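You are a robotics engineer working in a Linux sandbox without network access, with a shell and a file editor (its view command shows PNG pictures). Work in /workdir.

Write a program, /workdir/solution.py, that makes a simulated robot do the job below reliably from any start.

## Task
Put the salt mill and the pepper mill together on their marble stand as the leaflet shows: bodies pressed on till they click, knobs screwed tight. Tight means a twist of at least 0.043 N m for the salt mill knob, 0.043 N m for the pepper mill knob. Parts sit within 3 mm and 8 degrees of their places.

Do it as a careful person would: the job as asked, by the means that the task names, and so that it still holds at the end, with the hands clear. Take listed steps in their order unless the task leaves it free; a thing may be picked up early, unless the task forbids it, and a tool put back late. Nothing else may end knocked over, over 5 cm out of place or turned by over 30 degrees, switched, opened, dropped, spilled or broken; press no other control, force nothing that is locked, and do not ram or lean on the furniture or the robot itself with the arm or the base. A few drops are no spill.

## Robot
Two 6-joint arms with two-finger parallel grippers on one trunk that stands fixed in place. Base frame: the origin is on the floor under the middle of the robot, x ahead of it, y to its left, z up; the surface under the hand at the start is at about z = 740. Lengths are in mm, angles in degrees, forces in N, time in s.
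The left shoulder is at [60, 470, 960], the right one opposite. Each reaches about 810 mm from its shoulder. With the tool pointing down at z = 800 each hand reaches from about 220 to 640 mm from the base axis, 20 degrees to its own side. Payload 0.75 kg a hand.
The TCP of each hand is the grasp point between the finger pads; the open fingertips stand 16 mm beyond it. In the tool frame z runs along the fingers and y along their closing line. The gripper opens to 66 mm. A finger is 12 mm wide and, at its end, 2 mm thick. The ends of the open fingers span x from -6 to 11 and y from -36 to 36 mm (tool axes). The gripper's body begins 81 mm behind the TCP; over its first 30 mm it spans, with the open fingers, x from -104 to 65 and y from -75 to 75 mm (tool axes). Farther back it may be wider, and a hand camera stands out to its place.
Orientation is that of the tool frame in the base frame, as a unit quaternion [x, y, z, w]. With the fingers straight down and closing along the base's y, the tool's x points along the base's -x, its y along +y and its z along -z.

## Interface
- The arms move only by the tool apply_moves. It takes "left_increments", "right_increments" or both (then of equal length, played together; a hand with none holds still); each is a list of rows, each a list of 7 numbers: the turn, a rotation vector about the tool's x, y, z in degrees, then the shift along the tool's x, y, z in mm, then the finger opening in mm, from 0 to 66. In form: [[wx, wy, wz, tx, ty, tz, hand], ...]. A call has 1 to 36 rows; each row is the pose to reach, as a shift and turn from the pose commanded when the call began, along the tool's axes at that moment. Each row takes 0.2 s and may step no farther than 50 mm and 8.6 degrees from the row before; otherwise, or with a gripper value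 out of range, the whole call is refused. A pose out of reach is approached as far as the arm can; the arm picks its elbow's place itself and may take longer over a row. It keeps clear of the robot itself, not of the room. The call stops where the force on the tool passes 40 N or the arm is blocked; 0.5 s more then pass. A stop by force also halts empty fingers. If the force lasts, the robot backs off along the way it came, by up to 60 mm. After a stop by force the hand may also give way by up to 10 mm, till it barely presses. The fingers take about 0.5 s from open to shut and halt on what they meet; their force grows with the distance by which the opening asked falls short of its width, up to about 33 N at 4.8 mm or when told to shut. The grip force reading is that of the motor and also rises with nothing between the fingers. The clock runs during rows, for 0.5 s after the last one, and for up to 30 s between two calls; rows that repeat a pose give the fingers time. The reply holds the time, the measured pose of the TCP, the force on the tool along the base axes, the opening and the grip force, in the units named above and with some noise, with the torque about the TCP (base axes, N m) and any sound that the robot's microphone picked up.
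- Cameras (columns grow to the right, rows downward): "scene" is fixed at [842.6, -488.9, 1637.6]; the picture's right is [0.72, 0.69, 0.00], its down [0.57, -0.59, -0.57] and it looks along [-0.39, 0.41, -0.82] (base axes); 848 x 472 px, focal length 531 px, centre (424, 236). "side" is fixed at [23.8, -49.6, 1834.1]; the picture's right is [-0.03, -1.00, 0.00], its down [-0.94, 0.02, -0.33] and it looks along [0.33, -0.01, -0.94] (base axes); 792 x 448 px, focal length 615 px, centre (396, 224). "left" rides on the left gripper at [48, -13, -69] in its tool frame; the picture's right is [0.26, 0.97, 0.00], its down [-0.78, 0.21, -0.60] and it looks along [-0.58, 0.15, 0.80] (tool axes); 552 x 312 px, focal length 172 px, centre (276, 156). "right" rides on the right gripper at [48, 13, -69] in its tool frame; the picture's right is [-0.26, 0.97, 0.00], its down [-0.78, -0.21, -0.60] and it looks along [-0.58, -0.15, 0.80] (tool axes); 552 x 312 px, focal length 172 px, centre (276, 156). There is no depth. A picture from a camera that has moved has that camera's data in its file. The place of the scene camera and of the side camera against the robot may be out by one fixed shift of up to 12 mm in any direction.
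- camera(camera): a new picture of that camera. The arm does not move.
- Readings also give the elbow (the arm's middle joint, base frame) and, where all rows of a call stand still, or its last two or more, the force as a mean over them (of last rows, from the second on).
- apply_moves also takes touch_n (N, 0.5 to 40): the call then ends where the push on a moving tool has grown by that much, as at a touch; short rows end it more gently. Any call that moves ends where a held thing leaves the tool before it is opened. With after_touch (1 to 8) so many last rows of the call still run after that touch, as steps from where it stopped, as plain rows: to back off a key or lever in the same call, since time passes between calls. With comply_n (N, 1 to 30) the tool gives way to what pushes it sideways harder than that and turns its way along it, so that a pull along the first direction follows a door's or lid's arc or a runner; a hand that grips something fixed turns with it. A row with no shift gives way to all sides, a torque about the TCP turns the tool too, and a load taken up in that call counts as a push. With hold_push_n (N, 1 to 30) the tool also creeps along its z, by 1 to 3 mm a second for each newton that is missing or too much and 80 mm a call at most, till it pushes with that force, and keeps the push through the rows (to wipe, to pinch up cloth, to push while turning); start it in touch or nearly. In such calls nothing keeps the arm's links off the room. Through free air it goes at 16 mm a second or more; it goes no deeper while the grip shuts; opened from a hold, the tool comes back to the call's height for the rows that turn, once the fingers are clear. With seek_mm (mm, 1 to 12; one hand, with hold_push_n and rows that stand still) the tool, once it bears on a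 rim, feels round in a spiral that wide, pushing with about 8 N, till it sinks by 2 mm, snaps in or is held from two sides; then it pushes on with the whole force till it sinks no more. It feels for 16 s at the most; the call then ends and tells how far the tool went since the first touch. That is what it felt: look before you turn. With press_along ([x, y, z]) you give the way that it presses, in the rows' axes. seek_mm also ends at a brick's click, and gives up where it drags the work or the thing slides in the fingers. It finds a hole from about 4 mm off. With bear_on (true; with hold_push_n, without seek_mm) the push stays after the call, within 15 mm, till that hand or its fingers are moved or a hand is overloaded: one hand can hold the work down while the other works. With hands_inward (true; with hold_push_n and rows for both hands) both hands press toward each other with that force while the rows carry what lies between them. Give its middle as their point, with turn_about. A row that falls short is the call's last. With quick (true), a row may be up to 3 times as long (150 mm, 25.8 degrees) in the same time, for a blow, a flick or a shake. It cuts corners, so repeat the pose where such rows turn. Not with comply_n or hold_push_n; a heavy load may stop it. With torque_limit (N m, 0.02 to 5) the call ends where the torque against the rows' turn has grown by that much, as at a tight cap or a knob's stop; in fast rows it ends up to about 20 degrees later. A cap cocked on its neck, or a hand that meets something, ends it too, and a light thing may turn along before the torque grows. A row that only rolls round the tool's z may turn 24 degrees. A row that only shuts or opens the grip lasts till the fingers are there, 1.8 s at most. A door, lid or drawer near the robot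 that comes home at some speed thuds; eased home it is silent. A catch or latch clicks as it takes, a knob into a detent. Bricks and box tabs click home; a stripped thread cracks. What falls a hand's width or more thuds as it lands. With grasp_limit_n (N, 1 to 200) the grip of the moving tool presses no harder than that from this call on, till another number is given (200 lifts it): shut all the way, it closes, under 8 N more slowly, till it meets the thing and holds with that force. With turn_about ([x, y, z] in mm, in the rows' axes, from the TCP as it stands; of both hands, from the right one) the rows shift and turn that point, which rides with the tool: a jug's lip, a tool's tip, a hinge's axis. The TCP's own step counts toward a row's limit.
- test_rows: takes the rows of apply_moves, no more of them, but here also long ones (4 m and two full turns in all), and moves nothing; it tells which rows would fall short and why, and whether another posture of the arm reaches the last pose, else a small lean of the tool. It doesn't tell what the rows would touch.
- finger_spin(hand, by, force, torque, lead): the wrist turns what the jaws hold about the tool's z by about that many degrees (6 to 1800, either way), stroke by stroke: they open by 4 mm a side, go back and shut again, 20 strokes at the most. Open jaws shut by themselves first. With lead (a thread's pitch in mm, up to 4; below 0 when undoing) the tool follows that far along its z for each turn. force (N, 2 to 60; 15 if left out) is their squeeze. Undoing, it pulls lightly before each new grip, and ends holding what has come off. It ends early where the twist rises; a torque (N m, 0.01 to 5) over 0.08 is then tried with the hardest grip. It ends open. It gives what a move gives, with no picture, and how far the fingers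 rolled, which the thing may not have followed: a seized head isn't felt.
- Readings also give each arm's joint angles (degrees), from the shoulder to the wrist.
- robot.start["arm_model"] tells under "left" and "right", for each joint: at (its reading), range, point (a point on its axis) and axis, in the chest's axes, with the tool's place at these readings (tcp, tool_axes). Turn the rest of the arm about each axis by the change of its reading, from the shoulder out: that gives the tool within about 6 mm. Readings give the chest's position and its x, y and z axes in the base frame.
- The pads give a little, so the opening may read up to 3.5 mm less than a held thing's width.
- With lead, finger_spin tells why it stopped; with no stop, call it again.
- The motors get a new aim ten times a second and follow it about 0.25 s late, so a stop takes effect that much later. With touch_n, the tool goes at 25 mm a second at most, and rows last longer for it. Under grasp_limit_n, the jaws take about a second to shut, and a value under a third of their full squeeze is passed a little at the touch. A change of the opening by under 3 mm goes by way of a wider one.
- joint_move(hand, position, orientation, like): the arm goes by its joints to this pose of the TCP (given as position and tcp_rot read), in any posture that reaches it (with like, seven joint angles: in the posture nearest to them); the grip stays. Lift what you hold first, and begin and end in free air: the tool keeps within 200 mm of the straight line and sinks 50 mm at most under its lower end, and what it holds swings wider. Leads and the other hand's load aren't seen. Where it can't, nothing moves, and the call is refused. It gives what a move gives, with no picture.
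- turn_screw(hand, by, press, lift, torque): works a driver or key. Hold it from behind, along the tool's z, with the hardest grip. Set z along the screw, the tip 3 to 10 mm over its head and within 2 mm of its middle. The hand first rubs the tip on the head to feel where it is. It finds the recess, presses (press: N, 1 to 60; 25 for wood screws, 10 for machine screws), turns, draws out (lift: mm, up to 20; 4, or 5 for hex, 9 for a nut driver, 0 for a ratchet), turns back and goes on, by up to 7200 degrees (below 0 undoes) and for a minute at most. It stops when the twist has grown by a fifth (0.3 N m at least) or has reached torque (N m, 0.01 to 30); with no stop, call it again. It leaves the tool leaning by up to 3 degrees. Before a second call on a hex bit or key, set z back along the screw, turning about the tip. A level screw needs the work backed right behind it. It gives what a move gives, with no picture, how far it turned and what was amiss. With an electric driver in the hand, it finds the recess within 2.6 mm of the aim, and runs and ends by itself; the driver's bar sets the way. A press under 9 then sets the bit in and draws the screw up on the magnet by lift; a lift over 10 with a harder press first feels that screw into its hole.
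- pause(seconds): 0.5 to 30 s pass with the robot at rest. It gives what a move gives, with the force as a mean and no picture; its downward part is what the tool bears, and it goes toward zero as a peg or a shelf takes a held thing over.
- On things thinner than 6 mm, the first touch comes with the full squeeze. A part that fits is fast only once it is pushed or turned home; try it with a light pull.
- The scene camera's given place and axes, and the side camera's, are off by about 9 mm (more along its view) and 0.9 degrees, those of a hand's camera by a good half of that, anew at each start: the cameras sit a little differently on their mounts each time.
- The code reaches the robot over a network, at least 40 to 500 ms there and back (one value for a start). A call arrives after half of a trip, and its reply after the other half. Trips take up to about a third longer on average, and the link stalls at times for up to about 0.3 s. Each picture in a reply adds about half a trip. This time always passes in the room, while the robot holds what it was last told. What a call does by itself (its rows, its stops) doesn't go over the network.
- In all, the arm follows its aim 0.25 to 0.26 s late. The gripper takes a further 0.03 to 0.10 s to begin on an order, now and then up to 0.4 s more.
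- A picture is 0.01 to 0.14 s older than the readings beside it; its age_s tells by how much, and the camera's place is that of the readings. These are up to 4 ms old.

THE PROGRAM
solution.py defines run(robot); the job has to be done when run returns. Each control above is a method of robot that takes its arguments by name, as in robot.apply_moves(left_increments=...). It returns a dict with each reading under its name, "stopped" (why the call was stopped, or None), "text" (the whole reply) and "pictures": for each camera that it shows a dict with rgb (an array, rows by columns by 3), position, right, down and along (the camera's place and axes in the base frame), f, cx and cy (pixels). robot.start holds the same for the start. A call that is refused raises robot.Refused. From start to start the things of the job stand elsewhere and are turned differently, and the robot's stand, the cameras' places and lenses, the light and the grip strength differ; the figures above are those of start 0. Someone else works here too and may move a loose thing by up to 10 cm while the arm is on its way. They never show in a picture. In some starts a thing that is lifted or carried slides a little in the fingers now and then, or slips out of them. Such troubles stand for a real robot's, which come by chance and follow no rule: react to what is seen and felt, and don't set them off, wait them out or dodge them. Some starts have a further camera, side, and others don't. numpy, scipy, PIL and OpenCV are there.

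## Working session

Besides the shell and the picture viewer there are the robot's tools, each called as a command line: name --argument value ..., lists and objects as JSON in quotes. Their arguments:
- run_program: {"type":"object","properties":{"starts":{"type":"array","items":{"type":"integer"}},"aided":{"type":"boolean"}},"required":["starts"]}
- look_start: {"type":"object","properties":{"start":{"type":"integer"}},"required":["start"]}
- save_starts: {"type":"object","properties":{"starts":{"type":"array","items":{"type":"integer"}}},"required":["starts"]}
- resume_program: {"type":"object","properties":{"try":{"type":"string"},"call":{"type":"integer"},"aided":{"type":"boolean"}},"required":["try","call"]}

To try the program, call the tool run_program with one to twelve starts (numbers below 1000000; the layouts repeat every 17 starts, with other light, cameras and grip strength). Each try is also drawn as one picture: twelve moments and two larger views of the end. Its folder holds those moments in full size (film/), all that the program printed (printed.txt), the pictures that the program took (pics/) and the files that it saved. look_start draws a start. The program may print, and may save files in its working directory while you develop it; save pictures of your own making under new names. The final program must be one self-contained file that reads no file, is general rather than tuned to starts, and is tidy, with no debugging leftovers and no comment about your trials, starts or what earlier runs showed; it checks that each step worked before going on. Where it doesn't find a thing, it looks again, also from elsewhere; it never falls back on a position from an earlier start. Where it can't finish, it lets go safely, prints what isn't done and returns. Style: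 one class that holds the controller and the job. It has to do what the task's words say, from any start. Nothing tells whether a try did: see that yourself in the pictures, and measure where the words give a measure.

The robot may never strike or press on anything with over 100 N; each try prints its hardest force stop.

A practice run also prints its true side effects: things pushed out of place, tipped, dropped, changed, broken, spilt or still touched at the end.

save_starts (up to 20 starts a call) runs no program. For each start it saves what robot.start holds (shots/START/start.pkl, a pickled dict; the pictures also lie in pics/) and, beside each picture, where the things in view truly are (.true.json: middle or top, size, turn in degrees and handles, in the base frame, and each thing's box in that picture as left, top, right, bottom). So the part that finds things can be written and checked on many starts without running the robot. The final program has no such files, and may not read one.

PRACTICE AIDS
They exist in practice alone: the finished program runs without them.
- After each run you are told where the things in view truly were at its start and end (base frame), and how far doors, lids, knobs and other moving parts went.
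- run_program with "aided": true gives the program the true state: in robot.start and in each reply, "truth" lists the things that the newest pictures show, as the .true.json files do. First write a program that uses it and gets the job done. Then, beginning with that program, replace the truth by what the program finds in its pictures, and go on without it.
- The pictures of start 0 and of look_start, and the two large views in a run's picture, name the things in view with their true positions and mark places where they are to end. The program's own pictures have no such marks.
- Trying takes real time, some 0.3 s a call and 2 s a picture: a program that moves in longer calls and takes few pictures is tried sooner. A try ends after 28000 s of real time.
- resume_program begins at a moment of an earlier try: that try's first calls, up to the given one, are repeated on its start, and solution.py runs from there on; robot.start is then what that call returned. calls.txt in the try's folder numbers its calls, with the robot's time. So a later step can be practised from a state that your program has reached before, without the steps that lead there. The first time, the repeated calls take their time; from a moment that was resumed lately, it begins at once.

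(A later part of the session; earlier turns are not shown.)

```bash
cd /workdir/dev; sed -n 1,270p src/e_see.py
```

```text
    # ------------------------------------------------------------ seeing

    def picture(self, arm):
        picture = self.robot.camera(camera=arm.side)["pictures"][arm.side]
        self.doubt(arm.tool, READING_SPREAD)
        view = new_view(picture["rgb"], float(picture["f"]), np.float32([picture["cx"], picture["cy"]]) - 0.5,
                        arm=arm, joints=arm.joints, width=arm.width)
        self.cover(view, self.arms)
        return view

    def cover(self, view, arms):
        """Notes where grippers stand in a picture, and how far off."""
        view.camera = self.frame(view.arm.camera)
        view.cover[:] = np.inf
        for arm in arms:
            own = arm is view.arm
            pieces = [finger for piece in FINGER for finger in both_fingers(piece, view.width if own else arm.width)]
            for piece in pieces + ([] if own else PALM):
                points = apply(invert(view.camera) @ self.frame(arm.tool), piece)
                if points[:, 2].min() > 5 or own:
                    hull = cv2.convexHull(np.round(project(view, points) * 4).astype(np.int32))
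                    layer = cv2.fillConvexPoly(np.zeros(view.cover.shape, np.uint8), hull, 1, shift=2)
                    layer = cv2.polylines(layer, [hull], True, 1, 4, shift=2) > 0
                    view.cover[layer] = np.minimum(view.cover[layer], 0 if own else points[:, 2].mean() - 25)

    def visible(self, view, form, local, but=None):
        """The edges of a shape that no gripper and no known thing hides."""
        edges = edges_of(view, form, local)
        depth = apply(local, form.middle)[2] if form.box is None else edges.points[:, 2]
        edges = keep(edges, in_sight(view, edges.pixels, depth) & (edges.points[:, 2] > 20))
        back, sight = invert(self.frame(view.arm.camera)), apply(local, form.middle)
        for other in self.things:
            place = back @ self.frame(other)
            if other is not but and other.kind in ("board", "stand"):
                eye, points = invert(place)[:3, 3], apply(invert(place), edges.points)
                level = points + (eye - points) * (points[:, 2:] / (points[:, 2:] - eye[2]))
                over = [(np.abs(some[:, :2]) < other.form.box[1, :2]).all(1) for some in (points, level)]
                edges = keep(edges, over[0] | ~over[1] | (points[:, 2] > 0))
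            if other is not but and other.form.solids and len(edges.own):
                middle = apply(place, other.form.middle)
                apart = np.arccos(np.clip(unit(middle) @ unit(sight), -1, 1))
                if apart < 1.3 * (other.form.size / norm(middle) + form.size / norm(sight)):
                    eye, points = invert(place)[:3, 3], apply(invert(place), edges.points)
                    hidden = [blocks(solid, eye - at, points - at) for at, solid in other.form.solids]
                    edges = keep(edges, ~np.any(hidden, 0))
        return edges

    def fit_edges(self, view, node, form, local, spread, steps):
        """Fits a shape to a picture, near a pose in the camera's axes. Gives the match and what it tells."""
        edges, depth = self.visible(view, form, local, node), apply(local, form.middle)[2]
        if len(edges.own) < 10:
            return None
        if steps is None:
            field, codes = detail(view).field, doubled(edges.across)
        else:
            field = np.dstack([cv2.Sobel(steps, cv2.CV_32F, 1, 0), cv2.Sobel(steps, cv2.CV_32F, 0, 1)])
            codes = -edges.across
        field = field * (view.cover > depth)[..., None]
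        step = best_step(view, field, edges.points, codes, point_rates(edges, local), spread, self.random)
        unsure = (form.middle - invert(local)[:3, 3]) * SIZE_SPREAD / form.size * (node.kind in PARTS)
        for window in (2.5, 1.5):
            edges = self.visible(view, form, local @ twist(step), node)
            if len(edges.own) < 10:
                return None
            rates = pixel_rates(view, edges.points, point_rates(edges, local @ twist(step)))
            rates = (edges.across[..., None] * rates).sum(1)
            offsets, weights = find_edges(view, edges, window)
            offsets += rates @ step
            for width in (0.6 * window, 0.4 * window, 0.4 * window):
                trust = weights / (1 + ((offsets - rates @ step) / width) ** 2) ** 2
                information, pull = weigh_edges(rates, edges.across, offsets, trust, unsure)
                step = spread @ np.linalg.solve(np.eye(6) + information @ spread, pull)
        return Record(match=trust.mean() * (1.4 if form.coiled else 1), information=information, pull=pull)

    def track(self, view, node, form=None, steps=None, least=0.22):
        """Fits a node's edges to a picture and, if they match, takes that in.

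        With steps, an image in which the shape is brighter than its ground, the first search uses that.
        Gives the match, from 0 to 1, or None if too little of the node is in sight.
        """
        form = form or node.form
        local, slope = self.relation(node, view.arm.camera)
        middle = apply(local, form.middle)
        beside = np.any(np.abs(middle[:2]) > middle[2] * view.centre / view.focal + 2 * form.size)
        if beside or middle[2] < 30 or form.coiled and middle[2] > 195:
            return None
        fits = [self.fit_edges(view, node, variant, local, slope @ self.cov @ slope.T, steps)
                for variant in {"shaft": SHAFTS, "spring": COILS}.get(node.kind, [form])]
        best = max(filter(None, fits), key=lambda fit: fit.match, default=None)
        if best and best.match > least:
            self.absorb(slope, best.information, best.pull)
        return best and best.match

    def recapture(self, view, thing, nodes):
        """Tracks a thing again, allowing that some nodes are farther off than was thought, if it then matches well."""
        before = self.cov.copy()
        for node in nodes:
            self.doubt(node, [2, 2, 2, 0.3, 0.3, 0.3])
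        match = self.track(view, thing, least=0.38) or 0
        if match <= 0.38:
            self.cov = before
        return match * (match > 0.38)

    def showing(self, view, thing):
        """How many points on a thing's edges are in sight."""
        return len(self.visible(view, thing.form, invert(view.camera) @ self.frame(thing), thing).own)

    # ------------------------------------------------------------ calibrating

    def new_thing(self, kind, frame, spread, mill=None):
        """Adds a thing, or puts back one that was lost, with all that stands on it."""
        thing = next((lost for lost in self.lost if (lost.kind, lost.mill) == (kind, mill)), None)
        if thing:
            self.reset(thing, None, frame, spread)
        else:
            thing = self.new_node(kind, None, frame, spread, form=SHAPES[kind], mill=mill, handled=False)
        thing.fitted, thing.confirmed, thing.tumbled, thing.merit, thing.turns = False, False, thing.handled, 1, 0
        self.things += [thing] + [other for other in self.lost if other.parent is thing]
        self.lost = [other for other in self.lost if other is not thing and other.parent is not thing]
        return thing

    def lose(self, thing):
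        """Notes that a thing is no longer where it was."""
        self.attach(thing, None)
        self.lost += [other for other in self.things if other is thing or other.parent is thing]
        self.things = [other for other in self.things if other is not thing and other.parent is not thing]

    def miss(self, thing, trouble):
        """Fails, noting that a thing was looked or felt for in vain."""
        self.misses.append((thing.kind, self.frame(thing)[:3, 3]))
        self.lose(thing)
        raise RuntimeError(f"the {thing.kind} {trouble}")

    def all_of(self, kind):
        return [thing for thing in self.things if thing.kind == kind]

    def revisit(self, views):
        """Goes through earlier pictures, each with its arm as it was then."""
        now = [arm.joints for arm in self.arms]
        for view in views:
            self.read_joints(view.arm, view.joints)
            yield view
            view.camera = self.frame(view.arm.camera)
        for arm, joints in zip(self.arms, now):
            self.read_joints(arm, joints)

    def find_fingers(self, arm, views):
        """Places a camera on its hand by the fingers, which stay dark where the rest changes."""
        brightest = np.sort([view.rgb for view in views], 0)[-3:].mean(0)
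        view = new_view(brightest, views[0].focal, views[0].centre, arm=arm)
        view.noise = views[0].noise
        if (self.track(view, arm.tool, finger_shape(views[0].width), -detail(view).image[..., 0], 0.5) or 0) < 0.5:
            raise RuntimeError(f"the {arm.side} camera does not show its fingers as expected")

    def on_plane(self, view, height, step):
        """Where a level grid over the work area lies in a picture, and which of its points are seen."""
        x, y = np.meshgrid(*(np.arange(low, high, step) for low, high in AREA), indexing="ij")
        points = apply(invert(view.camera), np.c_[x.ravel(), y.ravel(), np.full(x.size, height)]).reshape(*x.shape, 3)
        pixels = project(view, points)
        return pixels, in_sight(view, pixels, points[..., 2]) & (points[..., 2] > 20) & (norm(points) < 520)

    def find_boards(self, views):
        """The two boards are the large patches that are redder than the table and as bright."""
        votes, counts = 0, 0.5
        for view in views:
            pixels, seen = self.on_plane(view, BOARD_TOP, 4)
            light, red = np.moveaxis(lookup(detail(view).image, pixels)[..., :2], -1, 0)
            bright = seen & (light > np.percentile(light[seen], 75) - 0.45)
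            view.table_red = np.percentile(red[bright], 15)
            votes, counts = votes + (bright & (lookup(wood(view), pixels) > 0.1)), counts + seen
        patches = cv2.morphologyEx((votes / counts > 0.4).astype(np.uint8), cv2.MORPH_OPEN, np.ones((7, 7)))
        for contour in cv2.findContours(patches, cv2.RETR_EXTERNAL, cv2.CHAIN_APPROX_NONE)[0]:
            corners = cv2.boxPoints(cv2.minAreaRect(contour))[:, ::-1] * 4 + AREA[:, 0]
            short, long = sorted(np.diff(corners[:3], axis=0), key=norm)
            if abs(norm(long) - 270) < 55 and abs(norm(short) - 240) < 55:
                frame = pose([*corners.mean(0), BOARD_TOP], about(2, np.arctan2(long[1], long[0]) / RAD))
                self.new_thing("board", frame, [15, 15, 0.2, 0.1, 0.1, 6])

    def calibrate(self, views):
        """Learns the arms' and cameras' errors from the fingers and the boards."""
        for arm in self.arms:
            self.find_fingers(arm, [view for view in views if view.arm is arm])
        for view in self.revisit(views):
            self.cover(view, [view.arm])
        self.find_boards(views)
        if not self.all_of("board"):
            raise RuntimeError("the boards are not in sight")
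        pairs = [(view, board) for view in views for board in self.all_of("board")]
        pairs.sort(key=lambda pair: -self.showing(*pair))
        for _ in range(2):
            for view, (_, board) in zip(self.revisit([view for view, _ in pairs]), pairs):
                self.track(view, board, steps=wood(view), least=0.35)
        for board, (kind, ahead) in itertools.product(self.all_of("board"), FITTINGS.items()):
            place = pose([0, ahead * np.sign(board.local[0, 1]), 0])
            self.reset(self.new_thing(kind, place, np.zeros(6)), board, place, np.zeros(6))

    # ------------------------------------------------------------ finding

    def clearance_from(self, thing, points):
        """Distance of points from a thing's box or bounding cylinder; below 0 inside it."""
        own, form = apply(invert(self.frame(thing)), points), thing.form
        if form.box is None:
            out = np.stack([norm(own[..., :2]) - np.interp(own[..., 2], *form.girth),
                            np.abs(own[..., 2] - form.height / 2) - form.height / 2], -1)
        else:
            out = np.abs(own - form.box.mean(0)) - (form.box[1] - form.box[0]) / 2
        return norm(np.maximum(out, 0)) + np.minimum(out.max(-1), 0)

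    def ground(self, places):
        """Height of the surface at some places, and how far each is from a step in it."""
        height, margin = np.full(len(places), TABLE), np.full(len(places), 99.0)
        for slab in self.all_of("board") + self.all_of("stand"):
            frame = self.frame(slab)
            out = (np.abs((places[:, :2] - frame[:2, 3]) @ frame[:2, :2]) - slab.form.box[1, :2]).max(1)
            height[out < 0], margin = frame[2, 3], np.minimum(margin, np.abs(out))
        return height, margin

    def unsettle(self, thing, shift, tip):
        """A resting thing may be off sideways by a shift, and be tipped by an angle if it is at an edge."""
        frame = self.frame(thing)
        middle, lying = apply(frame, thing.form.middle), lean(frame) > 70
        if tip and thing.kind != "shaft" and not (thing.handled and 3 < lean(frame) < 177):
            tip *= self.ground(middle[None])[1][0] < (thing.form.size if lying else thing.form.radius + 3)
        spread = [shift, shift, 0.3 + (tip > 0), 0.3 + tip, 0.3 + tip, 1 + 2 * lying]
        self.doubt(thing, spread, invert(frame) @ pose(middle))

    def resting(self, form, places, tilts):
        """Poses of a part with its middle over some places, tilted about level axes, on what lies there."""
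        sizes = norm(tilts)[:, None]
        tilts = unit(tilts) * np.select([sizes < 6, sizes > 172, np.abs(sizes - 90) < 25], [0, 180, form.lying], sizes)
        axes = turn(np.c_[tilts, np.zeros(len(tilts))])
        sine, cosine = norm(axes[:, :2, 2]), axes[:, 2, 2]
        corners = form.solids[0][1].corners
        lowest = (cosine[:, None] * corners[:, 1] - sine[:, None] * corners[:, 0]).min(1)
        origins = places - axes[:, :2, 2] * form.height / 2
        foot = origins + np.where((sine < 0.9)[:, None], unit(axes[:, :2, 2]) * form.radius * (sine > 0.1)[:, None],
                                  places - origins)
        return pose(np.c_[origins, self.ground(foot)[0] - lowest], axes)

    def explain(self, views, things):
        """Takes known things out of the pictures, so that the search for others ignores them."""
        for view in views:
            for thing in things:
                local = invert(view.camera) @ self.frame(thing)
                for corners in thing.form.hulls:
                    points = apply(local, corners)
                    if points[:, 2].min() > 10:
                        hull = cv2.convexHull(np.round(project(view, points) * 4).astype(np.int32))
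                        cv2.fillConvexPoly(view.free, hull, 0, shift=2)
                        cv2.polylines(view.free, [hull], True, 0, 3, shift=2)
            view.clues = {}

    def unexplained(self, views):
        """A 2 mm map of how far each place is from edges that run every way, as those of a part do."""
        total, count = 0, 0.5
        for view in views:
            field = detail(view).field * view.free[..., None]
            mixed = cv2.GaussianBlur(norm(field), (0, 0), 2.5) - norm(cv2.GaussianBlur(field, (0, 0), 2.5))
            pixels, seen = self.on_plane(view, BOARD_TOP + 4, 2)
            free = lookup(view.free, pixels) * seen
            total, count = total + lookup(mixed, pixels) * free, count + free
        return 2 * cv2.distanceTransform((total / count < 0.05).astype(np.uint8), cv2.DIST_L2, 3)

    def match(self, views, form, frames, blur):
        """How well a shape's edges show in the nearest pictures, at poses close to one another."""
        total, count = 0, 25 / (1 + blur) + np.zeros(len(frames))
        typical = frames[norm(frames[:, :3, 3] - frames[:, :3, 3].mean(0)).argmin()]
        backs = invert(np.array([view.camera for view in views]))
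        middles, used = apply(backs @ typical, form.middle), 0
        limits = middles[:, 2:] * views[0].centre / views[0].focal + form.size + 20
```

```bash
cd /workdir/dev; sed -n 270,510p src/e_see.py; cat t62.py t64.py
```

```text
        limits = middles[:, 2:] * views[0].centre / views[0].focal + form.size + 20
        facing = (middles[:, 2] > 50) & (np.abs(middles[:, :2]) < limits).all(1) & (norm(middles) < 480 + form.size)
        for i in np.flatnonzero(facing)[np.argsort(norm(middles[facing]))]:
            view = views[i]
            if used > 5 and form.box is None:
                break
            edges = edges_of(view, form, backs[i] @ typical, 2.5 + 2 * blur)
            rows = (backs[i, :3] @ frames).astype(np.float32).reshape(-1, 4)
            points = (rows[:, :3] @ edges.own.T.astype(np.float32) + rows[:, 3:]).reshape(len(frames), 3, -1)
            values = lookup(clues(view, form.coiled, blur), project(view, points.swapaxes(1, 2))) / np.float32(254)
            codes = doubled(edges.across)
            weights = np.c_[2 * codes, -codes.sum(1), np.zeros(len(codes))].astype(np.float32)
            shown = values[..., 2].mean(1)
            total += shown * (values.reshape(len(frames), -1) @ weights.ravel())
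            count += shown * values[..., 2].sum(1)
            used += values[..., 2].mean() ** 3
        return total / count

    def polish(self, views, kind, frames_of, guess, spread, blurs):
        """Improves the numbers that give a pose by trying others around them."""
        for blur in blurs:
            tries = guess + np.r_[0 * guess[None], self.random.standard_normal((100, len(guess))) * spread]
            frames = frames_of(tries)
            match = self.match(views, SHAPES[kind], frames, blur)
            guess, spread = tries[match.argmax()], spread * 0.6
        return Record(kind=kind, frame=frames[match.argmax()], match=match.max())

    def candidates(self, views, kind, distance, tilts, rest=None):
        """The best poses of a round shape among the places that are still unexplained, and where one was lost."""
        def frames_of(tries):
            if rest is not None:
                return pose(np.c_[tries[:, :2], np.full(len(tries), rest)])
            return self.resting(form, tries[:, :2], tries[:, 2:])

        form = SHAPES[kind]
        step = float(np.clip(form.size / 6, 2.5, 5)) if rest is None else 3.0
        places = np.stack(grid(*(np.arange(low, high - 2, step) for low, high in AREA)), 1)
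        cells = ((places - AREA[:, 0]) / 2).astype(int)
        likely = distance[cells[:, 0], cells[:, 1]] < 0.55 * form.size
        for thing in self.lost:
            if thing.kind == kind:
                likely |= norm(places - apply(self.frame(thing), form.middle)[:2]) < 15
        places = places[likely]
        tiles = np.unique(places // 100, axis=0, return_inverse=True)[1].ravel()
        rows, found = [np.zeros((0, 5))], []
        for tile in np.unique(tiles):
            for tilt in tilts:
                here = places[tiles == tile]
                if 5 < norm(tilt) < 70:
                    here = here[self.ground(here)[1] < form.radius + 2]
                if len(here):
                    guesses = np.c_[here, np.tile(tilt, (len(here), 1))]
                    rows.append(np.c_[guesses, self.match(views, form, frames_of(guesses), 1 if step < 4 else 2)])
        rows = np.concatenate(rows)
        for low, high in ((0, 5), (5, 70), (70, 120), (120, 181)):
            alike = rows[(norm(rows[:, 2:4]) >= low) & (norm(rows[:, 2:4]) < high)]
            for _ in range(14):
                if len(alike) and alike[:, 4].max() > 0.07:
                    guess = alike[alike[:, 4].argmax(), :4]
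                    alike = alike[norm(alike[:, :2] - guess[:2]) > 0.8 * form.size]
                    spread = np.array([0.6 * step] * 2 + [8.0 * (low > 0)] * 2)
                    found.append(self.polish(views, kind, frames_of, guess, spread, (1, 1, 1, 0, 0)))
        return found

    def tone(self, views, frame, radius, height):
        """Mean brightness and colour, against the table's, on a circle round the z of a pose."""
        circle = about(2, np.arange(0, 360, 15))[:, :, 0] * radius + UP * height
        values = []
        for view in views:
            points = apply(invert(view.camera) @ frame, circle)
            pixels = project(view, points)
            seen = (lookup(view.free, pixels[None])[0] > 0) & (points[:, 2] > 50) & (norm(points) < 480)
            values += list(logged(lookup(view.rgb, pixels[None])[0][seen]) - view.table)
        return np.mean(values or [np.zeros(3)], 0)

    def leaflet_candidates(self, views):
        def frames_of(tries):
            return pose(np.c_[tries[:, :2], np.full(len(tries), TABLE + 1.5)],
                        about(2, tries[:, 2]) @ about(1, LEAFLET_LEAN))

        form, found = SHAPES["leaflet"], []
        for heading in range(-12, 13, 4):
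            tries = np.stack(grid(np.arange(480.0, 780, 5), np.arange(-240, 240, 6), [heading]), 1)
            guess = tries[self.match(views, form, frames_of(tries), 2).argmax()]
            found.append(self.polish(views, "leaflet", frames_of, guess, np.array([4, 4, 2.0]), (2, 1, 1, 0)))
        return found

    def stand_candidates(self, views, distance):
        """Poses of the stand from pairs of seats, of which that of the salt mill is the brighter."""
        def frames_of(tries):
            return pose(np.c_[tries[:, :2], np.full(len(tries), STAND_TOP)], about(2, tries[:, 2]))

        seat, found = SHAPES["seat"], []
        seats = self.candidates(views, "seat", distance, STANDING[:1], STAND_TOP)
        for first in sorted(seats, key=lambda fit: -fit.match)[:5]:
            others = first.frame @ pose(about(2, np.arange(0, 360, 0.5)) @ (SEATS["pepper"] - SEATS["salt"]))
            pair = [first.frame, others[self.match(views, seat, others, 1).argmax()]]
            pepper, salt = (frame[:3, 3] for frame in sorted(pair, key=lambda at: self.tone(views, at, 29.4, 5)[0]))
            heading = np.arctan2(*(pepper - salt)[1::-1]) / RAD
            guess = np.r_[(salt - about(2, heading) @ SEATS["salt"])[:2], heading]
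            found.append(self.polish(views, "stand", frames_of, guess, np.ones(3), (1, 0, 0)))
        return found

    def shaft_candidates(self, views):
        """Poses of shafts that stand in the boards' sockets."""
        def frames_of(tries):
            return pose(np.c_[tries, np.full(len(tries), BOARD_TOP + 2)])

        return [self.polish(views, "shaft", frames_of, self.frame(socket)[:2, 3], np.full(2, 3.0), (1, 1, 0, 0))
                for socket in self.all_of("socket")]

    def thing(self, kind, mill=None):
        return next((thing for thing in self.things if (thing.kind, thing.mill) == (kind, mill)), None)

    def missing(self):
        """Kind and mill of each thing whose place is not known."""
        wanted = [("leaflet", None), ("stand", None)] + [(kind, mill) for kind in TONES for mill in SEATS]
        riding = [(thing.kind, thing.mill) for thing in self.lost if thing.parent]
        return [name for name in wanted if not self.thing(*name) and name not in riding]

    def merit(self, views, fit, mill):
        """How likely a fit is to be that mill's part, by its edges, its colour, how it lies and any misses there."""
        if mill is None:
            return fit.match - 0.35
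        circle, *tones = TONES[fit.kind]
        light, yellow = self.tone(views, fit.frame, *circle)[[0, 2]] - tones[list(SEATS).index(mill)]
        own_side = 1e-5 * fit.frame[1, 3] * (1 if mill == "salt" else -1)
        chance = 0.17 if fit.kind == "spring" else 0.25
        chance += (0.15 if fit.kind == "shaft" else 0.04) * (lean(fit.frame) > 1)
        merit = fit.match - chance + own_side - max(abs(light) - 0.27, 0) - 2 * max(abs(yellow) - 0.11, 0)
        return merit * 0.5 ** sum(kind == fit.kind and norm(fit.frame[:3, 3] - at) < 40 for kind, at in self.misses)

    def room_for(self, fit):
        """Whether a fit is clear of the things that are known; only a dropped part can lie on the stand."""
        if fit.kind not in PARTS:
            return True
        axis = apply(fit.frame, np.outer([0.4, 1, 1.6], SHAPES[fit.kind].middle))
        for thing in self.things:
            if thing.kind in PARTS and self.clearance_from(thing, axis).min() < 2:
                return False
            if thing.kind == "stand" and not self.dropped(fit.kind):
                if self.clearance_from(thing, np.r_[axis[1, :2], BOARD_TOP]) < 0:
                    return False
        return True

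    def dropped(self, kind):
        """Whether a part of this kind has been lost after a hand had taken it."""
        return any(thing.kind == kind and thing.handled and not thing.parent for thing in self.lost)

    def choose(self, views, fits):
        """Adds, for the missing things, the fits that are best together and do not overlap."""
        options = [(self.merit(views, fit, mill), fit, mill) for fit in filter(self.room_for, fits)
                   for kind, mill in self.missing() if kind == fit.kind]
        options = [option for option in options if option[0] > 0]
        if not options:
            return
        merits, fits, mills = zip(*options)
        axes = np.array([apply(fit.frame, np.outer([0.4, 1, 1.6], SHAPES[fit.kind].middle)) for fit in fits])
        radii = np.array([getattr(SHAPES[fit.kind], "radius", 0) for fit in fits])
        gaps = norm(axes[:, None, :, None] - axes[None, :, None]).min((2, 3))
        rivals = np.eye(len(fits))[np.argwhere(np.triu(gaps < 0.8 * (radii[:, None] + radii), 1))].sum(1)
        namesakes = [[(fit.kind, mill) == name for fit, mill in zip(fits, mills)] for name in self.missing()]
        chosen = milp(-np.array(merits), integrality=1, constraints=LinearConstraint(np.r_[rivals, namesakes], ub=1)).x
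        known = len(self.things)
        for i in np.flatnonzero(chosen > 0.5):
            thing = self.new_thing(fits[i].kind, fits[i].frame, np.zeros(6), mills[i])
            thing.merit = merits[i]
            upset = thing.kind in PARTS and lean(thing.local) > 1
            self.unsettle(thing, 2, 3 * (upset or thing.kind == "shaft"))
        self.explain(views, self.things[known:])

    def find_attitude(self, views, part):
        """Tries a dropped part standing, on its head and lying; keeps what the two nearest pictures match best."""
        def frames_of(tries):
            return self.resting(part.form, tries[:, :2], tries[:, 2:])

        frame, kind = self.frame(part), "knurled knob" if part.kind == "knob" else part.kind
        middle = apply(frame, part.form.middle)
        views = sorted(views, key=lambda view: (self.showing(view, part) < 15, norm(view.camera[:3, 3] - middle)))
        views = [Record(**{**vars(view), "free": np.uint8(np.isinf(view.cover)), "clues": {}}) for view in views[:2]]
        tilts = np.r_[[-turn_of(upright(frame))[:2]], STANDING[:1], headings_at(180, 1), headings_at(90, 12)]
        fits = [self.polish(views, kind, frames_of, np.r_[middle[:2], tilt],
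                            np.repeat([3.0, 10.0 * (5 < norm(tilt) < 175)], 2), (1, 1, 1, 0, 0, 0)) for tilt in tilts]
        self.reset(part, None, max(fits, key=lambda fit: fit.match).frame, np.zeros(6))
        self.unsettle(part, 2, 3 * (lean(part.local) > 1))

    def find_way_round(self, views, part):
        """Takes the other end of a part for its top if it then matches the nearer pictures clearly better."""
        matches = np.zeros(2)
        for view in self.revisit(views):
            weight = norm(view.camera[:3, 3] - apply(self.frame(part), part.form.middle)) ** -3
            for way in range(2):
                matches[way] += weight * (self.track(view, part, least=np.inf) or 0)
                self.turn_round(part)
        if matches[1] > 1.1 * matches[0]:
            self.turn_round(part)

    def find_things(self, views, sightings=()):
        """Searches the pictures for all that is missing, then fits the new things to them.

        Sightings are fits that close looks have borne out.
        """
        for view in views:
            view.free = cv2.erode(np.isinf(view.cover).astype(np.uint8), np.ones((3, 3)), borderValue=0)
            pixels, seen = self.on_plane(view, TABLE, 10)
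            bare = logged(lookup(view.rgb, pixels)[seen])
            bare = bare[bare[:, 0] > np.percentile(bare[:, 0], 75) - 0.45]
            view.table = np.median(bare[bare[:, 1] < np.percentile(bare[:, 1], 10) + 0.06], 0)
        known, kinds = len(self.things), {kind for kind, _ in self.missing()}
        grounds = ["board", "socket"] + ["stand"] * any(map(self.dropped, kinds))
        self.explain(views, [thing for thing in self.things if thing.kind not in grounds])
        if "leaflet" in kinds:
            self.choose(views, self.leaflet_candidates(views))
        if "stand" in kinds:
            self.choose(views, self.stand_candidates(views, self.unexplained(views)))
        if "shaft" in kinds:
            self.choose(views, self.shaft_candidates(views))
        self.explain(views, self.all_of("socket"))
        distance, fits = self.unexplained(views), list(sightings)
        for kind, tilts in REST_TILTS.items():
            if kind in dict(self.missing()):
                tumbles = self.dropped(kind) and kind in ONE_WAY_UP
                fits += self.candidates(views, kind, distance, np.r_[tilts, TUMBLED] if tumbles else tilts)
        self.choose(views, fits)
        for thing in self.things[known:]:
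            if thing.kind in ONE_WAY_UP and not thing.parent:
                if thing.handled:
                    self.find_attitude(views, thing)
                if lean(thing.local) > 45:
                    self.find_way_round(views, thing)
        for view in self.revisit(views):
            for thing in self.things[known:]:
                if not thing.parent:
                    self.track(view, thing)
        return [thing for thing in self.things[known:] if thing.kind in PARTS and not thing.parent]
"""find from a snapshot with all pictures up to a call: python t62.py RUN SNAP lo hi kind"""
from t58 import *
import state
run,sn,lo,hi,kind=sys.argv[1:6]; j=state.load(run,sn); j.__class__=J; r=j.robot; V=[]
for t in list(j.things):
    if t.kind==kind and not t.fitted and t.handled: j.lose(t)
for n in range(int(lo),int(hi)+1):
    name,kw,rep=r.L[n]
    if name!='camera': j.read(rep)
    else: r.n=n-1; V.append(j.picture(j.arms[kw['camera']=='right']))
def choose(views,fits):
    for m,f in sorted(((max(j.merit(views,f,m) for k,m in j.missing() if k==f.kind),f) for f in fits),key=lambda x:-x[0])[:6]: print('   %.2f %.2f'%(m,f.match),f.kind,apply(f.frame,SHAPES[f.kind].middle).round(),f.frame[:3,2].round(1),j.room_for(f))
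    MillJob.choose(j,views,fits)
j.choose=choose; j.find_things(V)
"""attitude test: python t64.py RUN SNAP lo hi kind"""
from t58 import *
import state, time
run,sn,lo,hi,kind=sys.argv[1:6]; j=state.load(run,sn); j.__class__=J; r=j.robot; V=[]
for t in list(j.things):
    if t.kind==kind and not t.fitted and t.handled: j.lose(t)
for n in range(int(lo),int(hi)+1):
    name,kw,rep=r.L[n]
    if name!='camera': j.read(rep)
    else: r.n=n-1; V.append(j.picture(j.arms[kw['camera']=='right']))
new=j.find_things(V); part=[t for t in new if t.kind==kind][0]
mid=apply(j.frame(part),part.form.middle)
V.sort(key=lambda v:norm(v.camera[:3,3]-mid))
print([round(norm(v.camera[:3,3]-mid)) for v in V])
for v in j.revisit(V[:4]): j.get_bearings(v,part)
mid=apply(j.frame(part),part.form.middle); print(mid)
tilts=np.r_[STANDING[:1],headings_at(180,1),headings_at(90,12)]
t0=time.time()
fl=np.array([[8.1*a[:,0]+4.9*UP,8.1*a[:,0]+15.5*UP,a[:,1],a[:,0]] for a in about(2,np.arange(0,360,24))])
plain=SHAPES['knob']; SHAPES['fl']=Record(**{**vars(plain),'lines':fl})
for tilt,frame in zip(tilts,j.resting(part.form,np.tile(mid[:2],(len(tilts),1)),tilts)):
    def frames_of(tries): return j.resting(part.form,tries[:,:2],tries[:,2:])
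    near=V[:2]
    for v in near: v.free=np.ones_like(v.free); v.clues={}
    fit=j.polish(near,'fl' if kind=='knob' else kind,frames_of,np.r_[mid[:2],tilt],np.array([3,3,10*(norm(tilt)>0),10*(norm(tilt)>0)]),(1,1,1,0,0,0))
    j.reset(part,None,fit.frame,np.zeros(6)); j.unsettle(part,1,3)
    m=[j.track(v,part,least=np.inf) or 0 for v in j.revisit(V[:4])]
    print(tilt.round(),'%.2f'%fit.match,apply(fit.frame,part.form.middle).round(1),fit.frame[:3,2].round(2),np.round(m,2))
print(time.time()-t0)
from PIL import Image
tiles=[]
for v in j.revisit(V[:2]):
    p=project(v,apply(invert(j.frame(v.arm.camera)),mid)); x,y=np.round(p).astype(int); h=24 if kind=='knob' else 45
    c=np.pad(v.rgb,((h,h),(h,h),(0,0)))[y:y+2*h,x:x+2*h]; tiles.append(cv2.resize(c,(360,360),interpolation=cv2.INTER_CUBIC))
Image.fromarray(np.hstack(tiles)).save('/workdir/v/a%s.png'%lo)
```

```bash
cd /workdir/dev; cat trace.py; free -m; cat src/c_core.py | sed -n 1,140p; grep -n "GONE\|PRESENT\|ONE_WAY_UP\|REST_TILTS\|TUMBLED\|THREAD_TURNS" src/a_geom.py src/b_shape.py
```

```text
# ======== development hooks ========
import pickle, time, traceback, os, sys
cv2.setNumThreads(1)
np.set_printoptions(precision=2, suppress=True, linewidth=200)
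class Tap:
    def __init__(s, robot):
        s.r=robot; s.start=robot.start; s.Refused=robot.Refused; s.truth=robot.start.get('truth'); s.n=0; s.t=0; s.pics=0
        s.log=[('start',{},s.strip(robot.start))]
    def strip(s,r):
        d={k:v for k,v in r.items() if k not in('pictures','text')}
        d['pictures']={c:{k:v for k,v in p.items() if k!='rgb'} for c,p in r['pictures'].items()}
        return d
    def __getattr__(s,name):
        def f(**kw):
            if time.time()-T0>CAP: raise TimeoutError('real time cap')
            try: r=getattr(s.r,name)(**kw)
            except s.Refused as e: say('REFUSED',name,str(e)[:150]); raise
            s.n+=1; s.t=r.get('time_s',s.t); s.log.append((name,kw,s.strip(r)))
            if 'truth' in r: s.truth=r['truth']
            if s.n%400==0: pickle.dump(s.log,open('log.pkl','wb'))
            if r.get('heard'): say('HEARD',r['heard'])
            if r.get('stopped'): say('STOPPED',r['stopped'])
            return r
        return f
LOG=open('trace.txt','w',buffering=1); DEPTH=[0]; TAP=[None]; TRACKS=[]; PEND=[]; T0=time.time()
def flush():
    if PEND: LOG.write('%4d %s. %s\n'%(TAP[0].n,' '*DEPTH[0],' '.join(PEND))); PEND.clear()
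def say(*a):
    flush(); LOG.write('%4d %s%s\n'%(TAP[0].n,' '*DEPTH[0],' '.join(('%.2f'%x if isinstance(x,float) else str(x)) for x in a)))
def nm(x):
    if isinstance(x,Record): return getattr(x,'side',None) or ((getattr(x,'mill',None) or '')[:1].upper()+x.kind if hasattr(x,'kind') else '')
    if isinstance(x,(str,int,float)): return x if not isinstance(x,float) else round(x,1)
    return ''
def hook(name,after=None,quiet=False):
    f=getattr(MillJob,name)
    def g(s,*a,**k):
        if not quiet: say(name,*[nm(x) for x in a if nm(x)!=''],'[t%.0f r%.0f c%.0f]'%(TAP[0].t,time.time()-T0,time.process_time()) if DEPTH[0]<2 else '')
        DEPTH[0]+=1
        try:
            r=f(s,*a,**k)
            if after: after(s,r,*a)
            return r
        except RuntimeError as e:
            if not getattr(e,'said',0): say('!!',str(e)); e.said=1
            raise
        finally: flush(); DEPTH[0]-=1
    setattr(MillJob,name,g)
def true_of(s,t):
    m=apply(s.frame(t),t.form.middle); c=[x for x in TAP[0].truth or [] if t.kind in x['name']]
    if not c: return ''
    n=min(c,key=lambda x:norm(np.array(x['centre'])-m))
    return 'T%s/%d'%(str(np.array(n['centre']).astype(int)).replace('  ',' '),n['tilt']) if norm(np.array(n['centre'])-m)<60 else ''
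def a_track(s,r,view,node,*a):
    if r is not None and node.kind not in('board','tool') and DEPTH[0]<9 and not getattr(s,'hush',0): PEND.append('%s%s%.2f'%(view.arm.side[0]+':',nm(node)[:4],r))
    if hasattr(node,'form'): TRACKS.append((getattr(view,'n',-1),view.arm.side,node.kind,s.relation(node,view.arm.camera)[0],r))
def _track(f):
    def g(s,view,node,*a,**k):
        r=f(s,view,node,*a,**k); a_track(s,r,view,node); return r
    return g
MillJob.track=_track(MillJob.track)
def _pic(f):
    def g(s,arm):
        v=f(s,arm); v.n=TAP[0].n; return v
    return g
MillJob.picture=_pic(MillJob.picture)
def _hush(f):
    def g(s,*a):
        s.hush=1
        try: r=f(s,*a)
        finally: s.hush=0
        if r: say('found',*['%s%.2f%s'%(nm(t)[:4],t.merit,'/%.0f'%lean(s.frame(t)) if lean(s.frame(t))>3 else '') for t in r],'missing',s.missing())
        return r
    return g
MillJob.find_things=_hush(MillJob.find_things); MillJob.calibrate=_hush(MillJob.calibrate)
def a_watch(s,r,arms,part,*a):
    g=getattr(s,'guide','stand')
    try: b,h=s.offset(part,g)
    except RuntimeError: return
    PEND.append('=> %s h%.1f l%.1f %s %s'%(b,h,lean(s.frame(part)),true_of(s,part),true_of(s,s.thing(g,part.mill)) if g!='stand' else ''))
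def _steer(f):
    def g(s,arm,part,guide,height,*a,**k):
        s.guide=guide; r=f(s,arm,part,guide,height,*a,**k); b,h=s.offset(part,guide)
        PEND.append('>%.1f:%.1f(%.1f,F%.0f)'%(height,h,norm(b),arm.force[2])); return r
    return g
MillJob.steer=_steer(MillJob.steer)
def a_plan(s,r,*a):
    if np.isfinite(r.cost): PEND.append('plan %s t%.0f o%.0f c%.1f'%(r.arm.side[0],np.degrees(np.arccos(-r.hold[2,2]))*(1 if r.hold[2,0]<=0 else -1),r.opening,r.cost))
    else: PEND.append('noplan')
for n in 'fell_into_place lower take_stock search identify close_looks fit make_room relay pick set_down insert thread twist_home press inspect tighten lose'.split(): hook(n)
hook('watch',a_watch,True); hook('plan_transfer',a_plan,True)
hook('pinch',lambda s,r,arm,*a:PEND.append('w%.1f'%arm.width),True)
hook('plan_view',lambda s,r,*a:PEND.append('view' if r is not None else 'NOVIEW'),True)
hook('plan_screwing',lambda s,r,*a:PEND.append('hold %s %s stroke %d c%.0f'%(r.still.kind,r.still.arm.side,7.5*(len(r.stroke)-1),r.cost)),True)
hook('stroke',lambda s,r,plan,top,knob,g:PEND.append('TW %.2f turns %.1f gap %.1f'%(r,knob.turns,apply(invert(s.frame(top)),s.frame(knob)[:3,3])[2]-top.form.height)),True)
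hook('get_bearings',lambda s,r,view,part:PEND.append('=> %s %s l%.0f %s'%(nm(part),apply(s.frame(part),part.form.middle).round(1),lean(s.frame(part)),true_of(s,part))),True)
import fcntl,random
def gate(name):
    f=getattr(MillJob,name)
    def g(s,*a):
        h=None
        while h is None and TAP[0] is not None:
            for i in range(GATES):
                c=open('/tmp/gate%d'%i,'w')
                try: fcntl.flock(c,fcntl.LOCK_EX|fcntl.LOCK_NB); h=c; break
                except OSError: c.close()
            else: time.sleep(3)
        try: return f(s,*a)
        finally:
            import gc,ctypes; gc.collect(); ctypes.CDLL('libc.so.6').malloc_trim(0)
            if h: h.close()
    setattr(MillJob,name,g)
CAP=8400; GATES=5; gate('take_stock'); gate('search')
hook('recapture',lambda s,r,*a:PEND.append('RECAP%.2f'%r),True)
def run(robot):
    TAP[0]=robot=Tap(robot); job=MillJob(robot)
    try: job.run()
    except Exception: say(traceback.format_exc()); print(traceback.format_exc()[-600:])
    finally:
        import resource; say('END t%.0f r%.0f c%.0f m%d'%(robot.t,time.time()-T0,time.process_time(),resource.getrusage(0).ru_maxrss//1024))
        pickle.dump(robot.log,open('log.pkl','wb')); pickle.dump(TRACKS,open('tracks.pkl','wb'))
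               total        used        free      shared  buff/cache   available
Mem:            3984         379        3367          13         502        3605
Swap:              0           0           0

class MillJob:
    """Controller and job."""

    def __init__(self, robot):
        self.robot = robot
        self.nodes, self.things, self.lost, self.misses, self.given_up = [], [], [], [], []
        self.last_sound, self.mill_in_work, self.has_fallen, self.alarms = {}, None, False, []
        self.floor = ABOVE_ALL
        self.cov = np.zeros((0, 0))
        self.random = np.random.default_rng(0)
        self.arms = [self.new_arm(side, robot.start) for side in SHOULDERS]
        self.read(robot.start)

    # ------------------------------------------------------------ the filter

    def new_node(self, kind, parent, local, spread, **more):
        """Adds a frame whose place in its parent is known as well as the spread says."""
        size = len(self.cov)
        self.cov = np.pad(self.cov, (0, 6))
        self.cov[size:, size:] = np.diag(np.square(spread))
        node = Record(kind=kind, parent=parent, local=local, at=slice(size, size + 6), **more)
        self.nodes.append(node)
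        return node

    def new_arm(self, side, reply):
        base = self.new_node("base", None, np.eye(4), np.zeros(6))
        self.doubt(base, BASE_SPREAD, pose(SHOULDERS[side]))
        arm = self.new_node("arm", base, None, JOINT_SPREAD, side=side, offsets=np.zeros(6), held=None,
                            play=np.zeros((2, 6)), lag_doubt=np.zeros((2, 6)), way=np.zeros(6), way_out=[],
                            span=66, opening=66.0)
        read = self.read_pose(side, reply)
        arm.joints = solve(side, read, np.sign(reply[side + "_joint angles"][5]))[0]
        arm.aim = arm.joints.copy()
        arm.tool = self.new_node("tool", arm, np.eye(4), FLEX_SPREAD)
        mount = invert(read) @ camera_pose(reply["pictures"][side])
        arm.camera = self.new_node("camera", arm.tool, mount, MOUNT_SPREAD)
        return arm

    def frame(self, node):
        """The best guess of a node's true pose."""
        return np.eye(4) if node is None else self.frame(node.parent) @ node.local

    def slope(self, node):
        """How a node's pose, in its own axes, depends on the filter's state."""
        if node is None:
            return np.zeros((6, len(self.cov)))
        out = carry_over(node.local) @ self.slope(node.parent)
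        if node.kind == "arm":
            rates = jacobian(node.side, node.joints + node.offsets, node.local[:3, 3])
            out[:, node.at] = np.kron(np.eye(2), node.local[:3, :3].T) @ rates
        else:
            out[:, node.at] += np.eye(6)
        return out

    def relation(self, node, other):
        """A node's pose as seen from another, and how it depends on the state."""
        local = invert(self.frame(other)) @ self.frame(node)
        return local, self.slope(node) - carry_over(local) @ self.slope(other)

    def absorb(self, slope, information, pull):
        """Takes in a measurement, given in information form."""
        spread = self.cov @ slope.T
        gain = spread @ np.linalg.inv(np.eye(len(slope)) + information @ slope @ spread)
        step = gain @ pull
        self.cov -= gain @ information @ spread.T
        self.cov = (self.cov + self.cov.T) / 2
        for node in self.nodes:
            if node.kind == "arm":
                node.offsets = node.offsets + step[node.at]
                node.local = chain(node.side, node.joints + node.offsets).tool
            else:
                node.local = node.local @ twist(step[node.at])

    def attach(self, node, parent):
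        """From now on the node moves with another parent."""
        node.local, slope = self.relation(node, parent)
        node.parent = parent
        self.cov[node.at] = slope @ self.cov
        self.cov[:, node.at] = self.cov @ slope.T

    def reset(self, node, parent, local, spread):
        """Forgets what was known of a node and puts it somewhere."""
        node.parent, node.local = parent, local
        self.cov[node.at] = self.cov[:, node.at] = 0
        self.doubt(node, spread)

    def turn_round(self, part):
        """Takes the other end of a part for its top."""
        flip = pose(UP * part.form.height, about(0, 180))
        part.local = part.local @ flip
        self.cov[part.at] = carry_over(flip) @ self.cov[part.at]
        self.cov[:, part.at] = self.cov[:, part.at] @ carry_over(flip).T

    def doubt(self, node, spread, pivot=np.eye(4)):
        """A node may have moved by this much, along and about the axes of a pivot given in its own frame."""
        spans = carry_over(invert(pivot)) * spread
        self.cov[node.at, node.at] += spans @ spans.T

    def jostle(self, mill, spread):
        """What stands of a mill may have shifted sideways as a whole."""
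        spans = np.zeros((len(self.cov), 2))
        for part in self.things:
            if part.fitted and part.mill == mill:
                spans[part.at][:3] = spread * part.local[:2, :3].T
        self.cov += spans @ spans.T

    def take_in(self, node, other, point, place, spread):
        """Takes in that a point on a node's axis lies at a place in another's frame, as nearly as the spread says."""
        local, slope = self.relation(node, other)
        rows = local[:3, :3] @ carry_over(pose(UP * point))[:3] @ slope
        information = np.diag(1 / np.square(spread))
        self.absorb(rows, information, information @ (place - apply(local, UP * point)))

    # ------------------------------------------------------------ readings

    @staticmethod
    def read_pose(side, reply):
        return pose(reply[side + "_position"], Rotation.from_quat(reply[side + "_tcp_rot"]).as_matrix())

    def read(self, reply):
        for arm in self.arms:
            side = arm.side
            bend = np.copysign(1, reply[side + "_joint angles"][5])
            self.read_joints(arm, solve(side, self.read_pose(side, reply), bend)[0])
            arm.width = reply[side + "_grip_width"]
            arm.force = np.array(reply[side + "_wrist_force"])
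            arm.moment = np.array(reply[side + "_moment"])
        return reply

    def read_joints(self, arm, joints):
        """Takes a new reading; what the arm's flex was known to be fades as the posture changes."""
        keep = np.exp(-norm((joints - arm.joints) / FLEX_RANGE))
        arm.joints, arm.local = joints, chain(arm.side, joints + arm.offsets).tool
        arm.tool.local = twist(keep * twist_of(arm.tool.local))
        self.cov[arm.tool.at] *= keep
        self.cov[:, arm.tool.at] *= keep
        self.doubt(arm.tool, FLEX_SPREAD * np.sqrt(1 - keep ** 2))

src/b_shape.py:415:REST_TILTS = {"foot": STANDING, "top": STANDING, "bush": STANDING, "shaft": headings_at(90, 36),
src/b_shape.py:418:ONE_WAY_UP = ("foot", "body", "bush", "top", "knob")
src/b_shape.py:419:TUMBLED = np.r_[headings_at(180, 1), headings_at(140, 8), headings_at(90, 8)]
src/b_shape.py:451:STROKE_STEP, THREAD_TURNS, AWKWARD = 7.5, 8, 25
src/b_shape.py:453:PRESENT, GONE = 0.17, 0.08
```

```bash
cd /workdir/dev; cat src/d_move.py; sed -n '/^PARTS/,/^SCREWING/p' src/b_shape.py | head -80; cat t58.py
```

```text
    # ------------------------------------------------------------ moving

    def joints_for(self, arm, tools, bend=None):
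        """The joint readings at which the tool truly has these poses, and how awkward each posture is."""
        bend = np.sign(arm.joints[4] + arm.offsets[4]) if bend is None else bend
        joints, stretch = solve(arm.side, invert(arm.parent.local) @ tools @ invert(arm.tool.local), bend)
        return joints - arm.offsets, strain(joints - arm.offsets, stretch)

    def aims_for(self, arm, path):
        """The commands that make the joints follow a path, in spite of their sag and friction."""
        aims, aim, last = [], arm.aim, arm.joints
        for joints in path:
            rising, falling = joint_lag(arm.side, joints) + arm.play
            moves = np.abs(joints - last) > 0.01
            aim = np.where(moves, joints - np.where(joints > last, rising, falling), aim)
            arm.way = np.where(moves, np.sign(joints - last), arm.way)
            last = np.where(moves, joints, last)
            aims.append(aim)
        return aims

    def learn_lag(self, arm, before, asked):
        """Corrects the joints' expected lag after a free move; the shoulder's only for the way that it was sent."""
        ways = arm.way * np.array([[1], [-1]]) > 0
        error = (ways * (arm.joints - arm.aim - joint_lag(arm.side, arm.joints) - arm.play)).sum(0)
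        counts = ~IS_SHOULDER | ways & (np.abs(asked - before) > 0.04)
        arm.lag_doubt += (LAG_SPREAD ** 2 - arm.lag_doubt) * min(0.04 + norm(asked - before) / 60, 1)
        doubt = np.maximum(arm.lag_doubt, 0.3 * (error ** 2 - 3 * LANDING_SPREAD ** 2))
        gain = counts * doubt / (doubt + LANDING_SPREAD ** 2)
        arm.play = np.clip(arm.play + gain * error, -PLAY_LIMIT, PLAY_LIMIT)
        arm.lag_doubt *= 1 - gain

    def call(self, arm, name, **arguments):
        """Moves an arm and notes what is heard; fails if the arm is stopped or loses what it holds."""
        reply = self.read(getattr(self.robot, name)(**arguments))
        for sound in re.findall("snap|pop", str(reply.get("heard"))):
            self.last_sound[self.mill_in_work] = sound
        self.has_fallen |= "thud" in str(reply.get("heard"))
        if reply["stopped"]:
            arm.aim = arm.joints.copy()
        for hand in self.arms:
            if hand.held and hand.width < 0.8 * PARTS[hand.held.kind].width - 1.5:
                part, hand.held = hand.held, None
                self.lose(part)
                raise RuntimeError(f"the {part.kind} slipped out of the fingers")
        if reply["stopped"]:
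            raise RuntimeError(reply["stopped"])

    def command(self, arm, aims, pace=20.0, **options):
        """Sends joint commands as rows that step no farther than the pace."""
        steps, last = [], arm.aim
        for aim in aims:
            ends = chain(arm.side, np.array([last, aim])).tool
            way = twist_of(invert(ends[0]) @ ends[1])
            count = int(max(norm(way[:3]) / pace, norm(way[3:]) / 8.2, np.abs(aim - last).max() / 12)) + 1
            steps += [last + (aim - last) * (i + 1) / count for i in range(count)]
            last = aim
        for first in range(0, len(steps), 36):
            some = np.array(steps[first:first + 36])
            ways = invert(chain(arm.side, arm.aim).tool) @ chain(arm.side, some).tool
            rows = np.c_[turn_of(ways[:, :3, :3]), ways[:, :3, 3], np.full(len(some), arm.opening)]
            arm.aim = some[-1]
            self.call(arm, "apply_moves", **{arm.side + "_increments": rows.tolist()}, **options)

    def glide(self, arm, *goals, pace=20.0, free=True):
        """Takes the tool through some poses in straight lines."""
        frames, last = [], self.frame(arm.tool)
        for goal in goals:
            way, angle = goal[:3, 3] - last[:3, 3], turn_of(goal[:3, :3] @ last[:3, :3].T)
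            count = int(max(norm(way) / (0.9 * pace), norm(angle) / 7.6)) + 1
            shares = np.arange(1, count + 1)[:, None] / count
            frames += list(pose(last[:3, 3] + shares * way, turn(shares * angle) @ last[:3, :3]))
            last = goal
        path = np.r_[[arm.joints], self.joints_for(arm, np.array(frames))[0]]
        if np.abs(np.diff(path, axis=0)).max() > 45:
            raise RuntimeError("the wrist cannot follow a straight line here")
        self.command(arm, self.aims_for(arm, path[1:]), pace)
        if free:
            self.learn_lag(arm, path[max(len(path) - 4, 0)], path[-1])

    def nudge(self, arm, frame, goal, scales, free=True):
        """Brings a frame that rides with the tool to a near goal. The shoulder turns back only if it has to.

        The scales are the errors that count alike: sideways, in height, in lean and in spin.
        """
        weights = 1 / np.repeat(scales, [2, 1, 2, 1])
        wanted = weights * np.r_[goal[:3, 3] - frame[:3, 3], turn_of(goal[:3, :3] @ frame[:3, :3].T)]
        rates = weights[:, None] * jacobian(arm.side, arm.joints + arm.offsets, frame[:3, 3])
        full, spared = (np.linalg.solve(used.T @ used + 0.03 * np.eye(6), wanted @ used)
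                        for used in (rates, rates * ~IS_SHOULDER))
        step = spared if full[1] * arm.way[1] < 0 and norm(rates @ (full - spared)) < 1.2 else full
        before = arm.joints
        self.command(arm, self.aims_for(arm, [before + step]), 8.0)
        if free:
            self.learn_lag(arm, before, before + step)

    def swing(self, arm, joints, splits=2):
        """Goes through free air to another posture, each joint turning evenly.

        A way that the robot refuses is split, and in the end gone row by row.
        Where the joints' friction reads as a force, the first stretch is gone slowly.
        """
        before, rest, load = arm.joints, arm.aim, arm.held
        arm.aim = self.aims_for(arm, [joints])[0]
        tool = chain(arm.side, arm.aim).tool
        like = np.insert((arm.aim - JOINT_ZERO) * JOINT_SIGN[arm.side], 2, 0.0)
        try:
            self.call(arm, "joint_move", hand=arm.side, position=tool[:3, 3].tolist(), like=like.tolist(),
                      orientation=Rotation.from_matrix(tool[:3, :3]).as_quat().tolist())
            self.learn_lag(arm, before, joints)
        except self.robot.Refused:
            arm.aim = rest
            if splits:
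                halfway = before + np.outer([0.5, 0.35, 0.65], joints - before)
                self.swing(arm, halfway[np.minimum(np.abs(halfway[:, 4]), 15).argmax()], splits - 1)
                self.swing(arm, joints, splits - 1)
            else:
                path = np.linspace(before, joints, int(np.abs(joints - before).max() / 3) + 2)
                self.command(arm, self.aims_for(arm, path[1:]))
        except RuntimeError:
            if not splits or arm.held is not load:
                raise
            share = min(8 / np.abs(joints - arm.joints).max(), 1)
            self.command(arm, self.aims_for(arm, [arm.joints + share * (joints - arm.joints)]), pace=6.0)
            self.swing(arm, joints, splits - 1)

    def relax(self, arm):
        """Takes the push off an arm without moving it."""
        arm.way = np.zeros(6)
        self.command(arm, [arm.joints - (joint_lag(arm.side, arm.joints) + arm.play).mean(0)])

    def grip(self, arm, opening, force=None):
        """Sets the fingers, with the arm at rest."""
        if opening != arm.opening:
            arm.opening = float(opening)
            self.command(arm, [arm.aim], **({"grasp_limit_n": force} if force else {}))

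PARTS = {
    "foot": Record(hold=13, width=53.1, rest=0, play=2.5, release=2.8, watch=10, gates=[(5, "stand", 1)]),
    "shaft": Record(hold=80, width=5.0, rest=2, play=4.5, release=2, watch=20, gates=[(9.5, "foot", 0.9)]),
    "ring": Record(hold=11, width=32.9, rest=10, play=4, release=27, watch=30, gates=[(ROD_TIP, "shaft", 4)]),
    "spring": Record(hold=16, width=12.2, rest=23, play=5, release=34, watch=157, gates=[(ROD_TIP, "shaft", 1.6)]),
    "body": Record(hold=88, width=49.9, rest=12, play=4, release=12, watch=30,
                   gates=[(ROD_TIP, "shaft", 5), (21.5, "foot", 1)]),
    "bush": Record(hold=14, width=36.7, rest=105, play=4, release=108.5, watch=140,
                   gates=[(ROD_TIP, "shaft", 1.2), (112, "body", 1.3)]),
    "top": Record(hold=18, width=50.6, rest=113, play=4, release=113, watch=145, gates=[(ROD_TIP, "shaft", 1.1)]),
    "knob": Record(hold=11, width=16.0, rest=152, play=4, release=152, watch=157, gates=[(ROD_TIP, "shaft", 0.9)]),
}
PINCH = pose([3, 0, 9])
GRASP_TILTS = np.array([-55, -45, -35, -25, -10, 0, 15, 25, 30, 35, 40, 45, 50, 55, 65, 75])
ALL_TILTS = np.array([-150, -135, -120, -105, -90, -60, 60, 90, 105, 120, 135, 142, 150])
# How top and knob are gripped to screw them together; heights are above the top's bottom.
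SCREWING = {"top": Record(height=17, tilts=(-90, -80, -70, 60, 70, 80, 90), flat=0.07, sense=1, opening=62, force=20),
from replay import *
class J(MillJob):
    def find_way_round(s,views,part):
        z=s.frame(part)[:3,2]; M=np.zeros(2); rows=[]
        for view in s.revisit(views):
            d=norm(view.camera[:3,3]-apply(s.frame(part),part.form.middle)); m=[]
            for way in range(2): m.append(s.track(view,part,least=np.inf) or 0); s.turn_round(part)
            M+=np.array(m)*d**-3
            if max(m): rows.append((d,*m))
        print('   way',part.mill,part.kind,z.round(1),'ratio %.2f'%(M[1]/M[0]),' '.join('%.0f:%.2f/%.2f'%r for r in sorted(rows)[:5]))
        super().find_way_round(views,part)
    def find_things(s,*a):
        r=super().find_things(*a); print(s.robot.n,'found',*['%s%s%.2f%s%s'%(t.mill[0],t.kind,t.merit,apply(s.frame(t),t.form.middle).round() if len(r)<4 else '',s.frame(t)[:3,2].round(1) if lean(s.frame(t))>5 else '') for t in r],s.missing(),flush=True); return r
if __name__=='__main__':
    run=sys.argv[1]
    if len(sys.argv)>3:
        import state; j=state.load(run,sys.argv[2],int(sys.argv[3])); j.__class__=J; j.robot.n=int(sys.argv[2][:-1])
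        try: j.search()
        except Halt: pass
    else: replay(run,int(sys.argv[2]),J)
```

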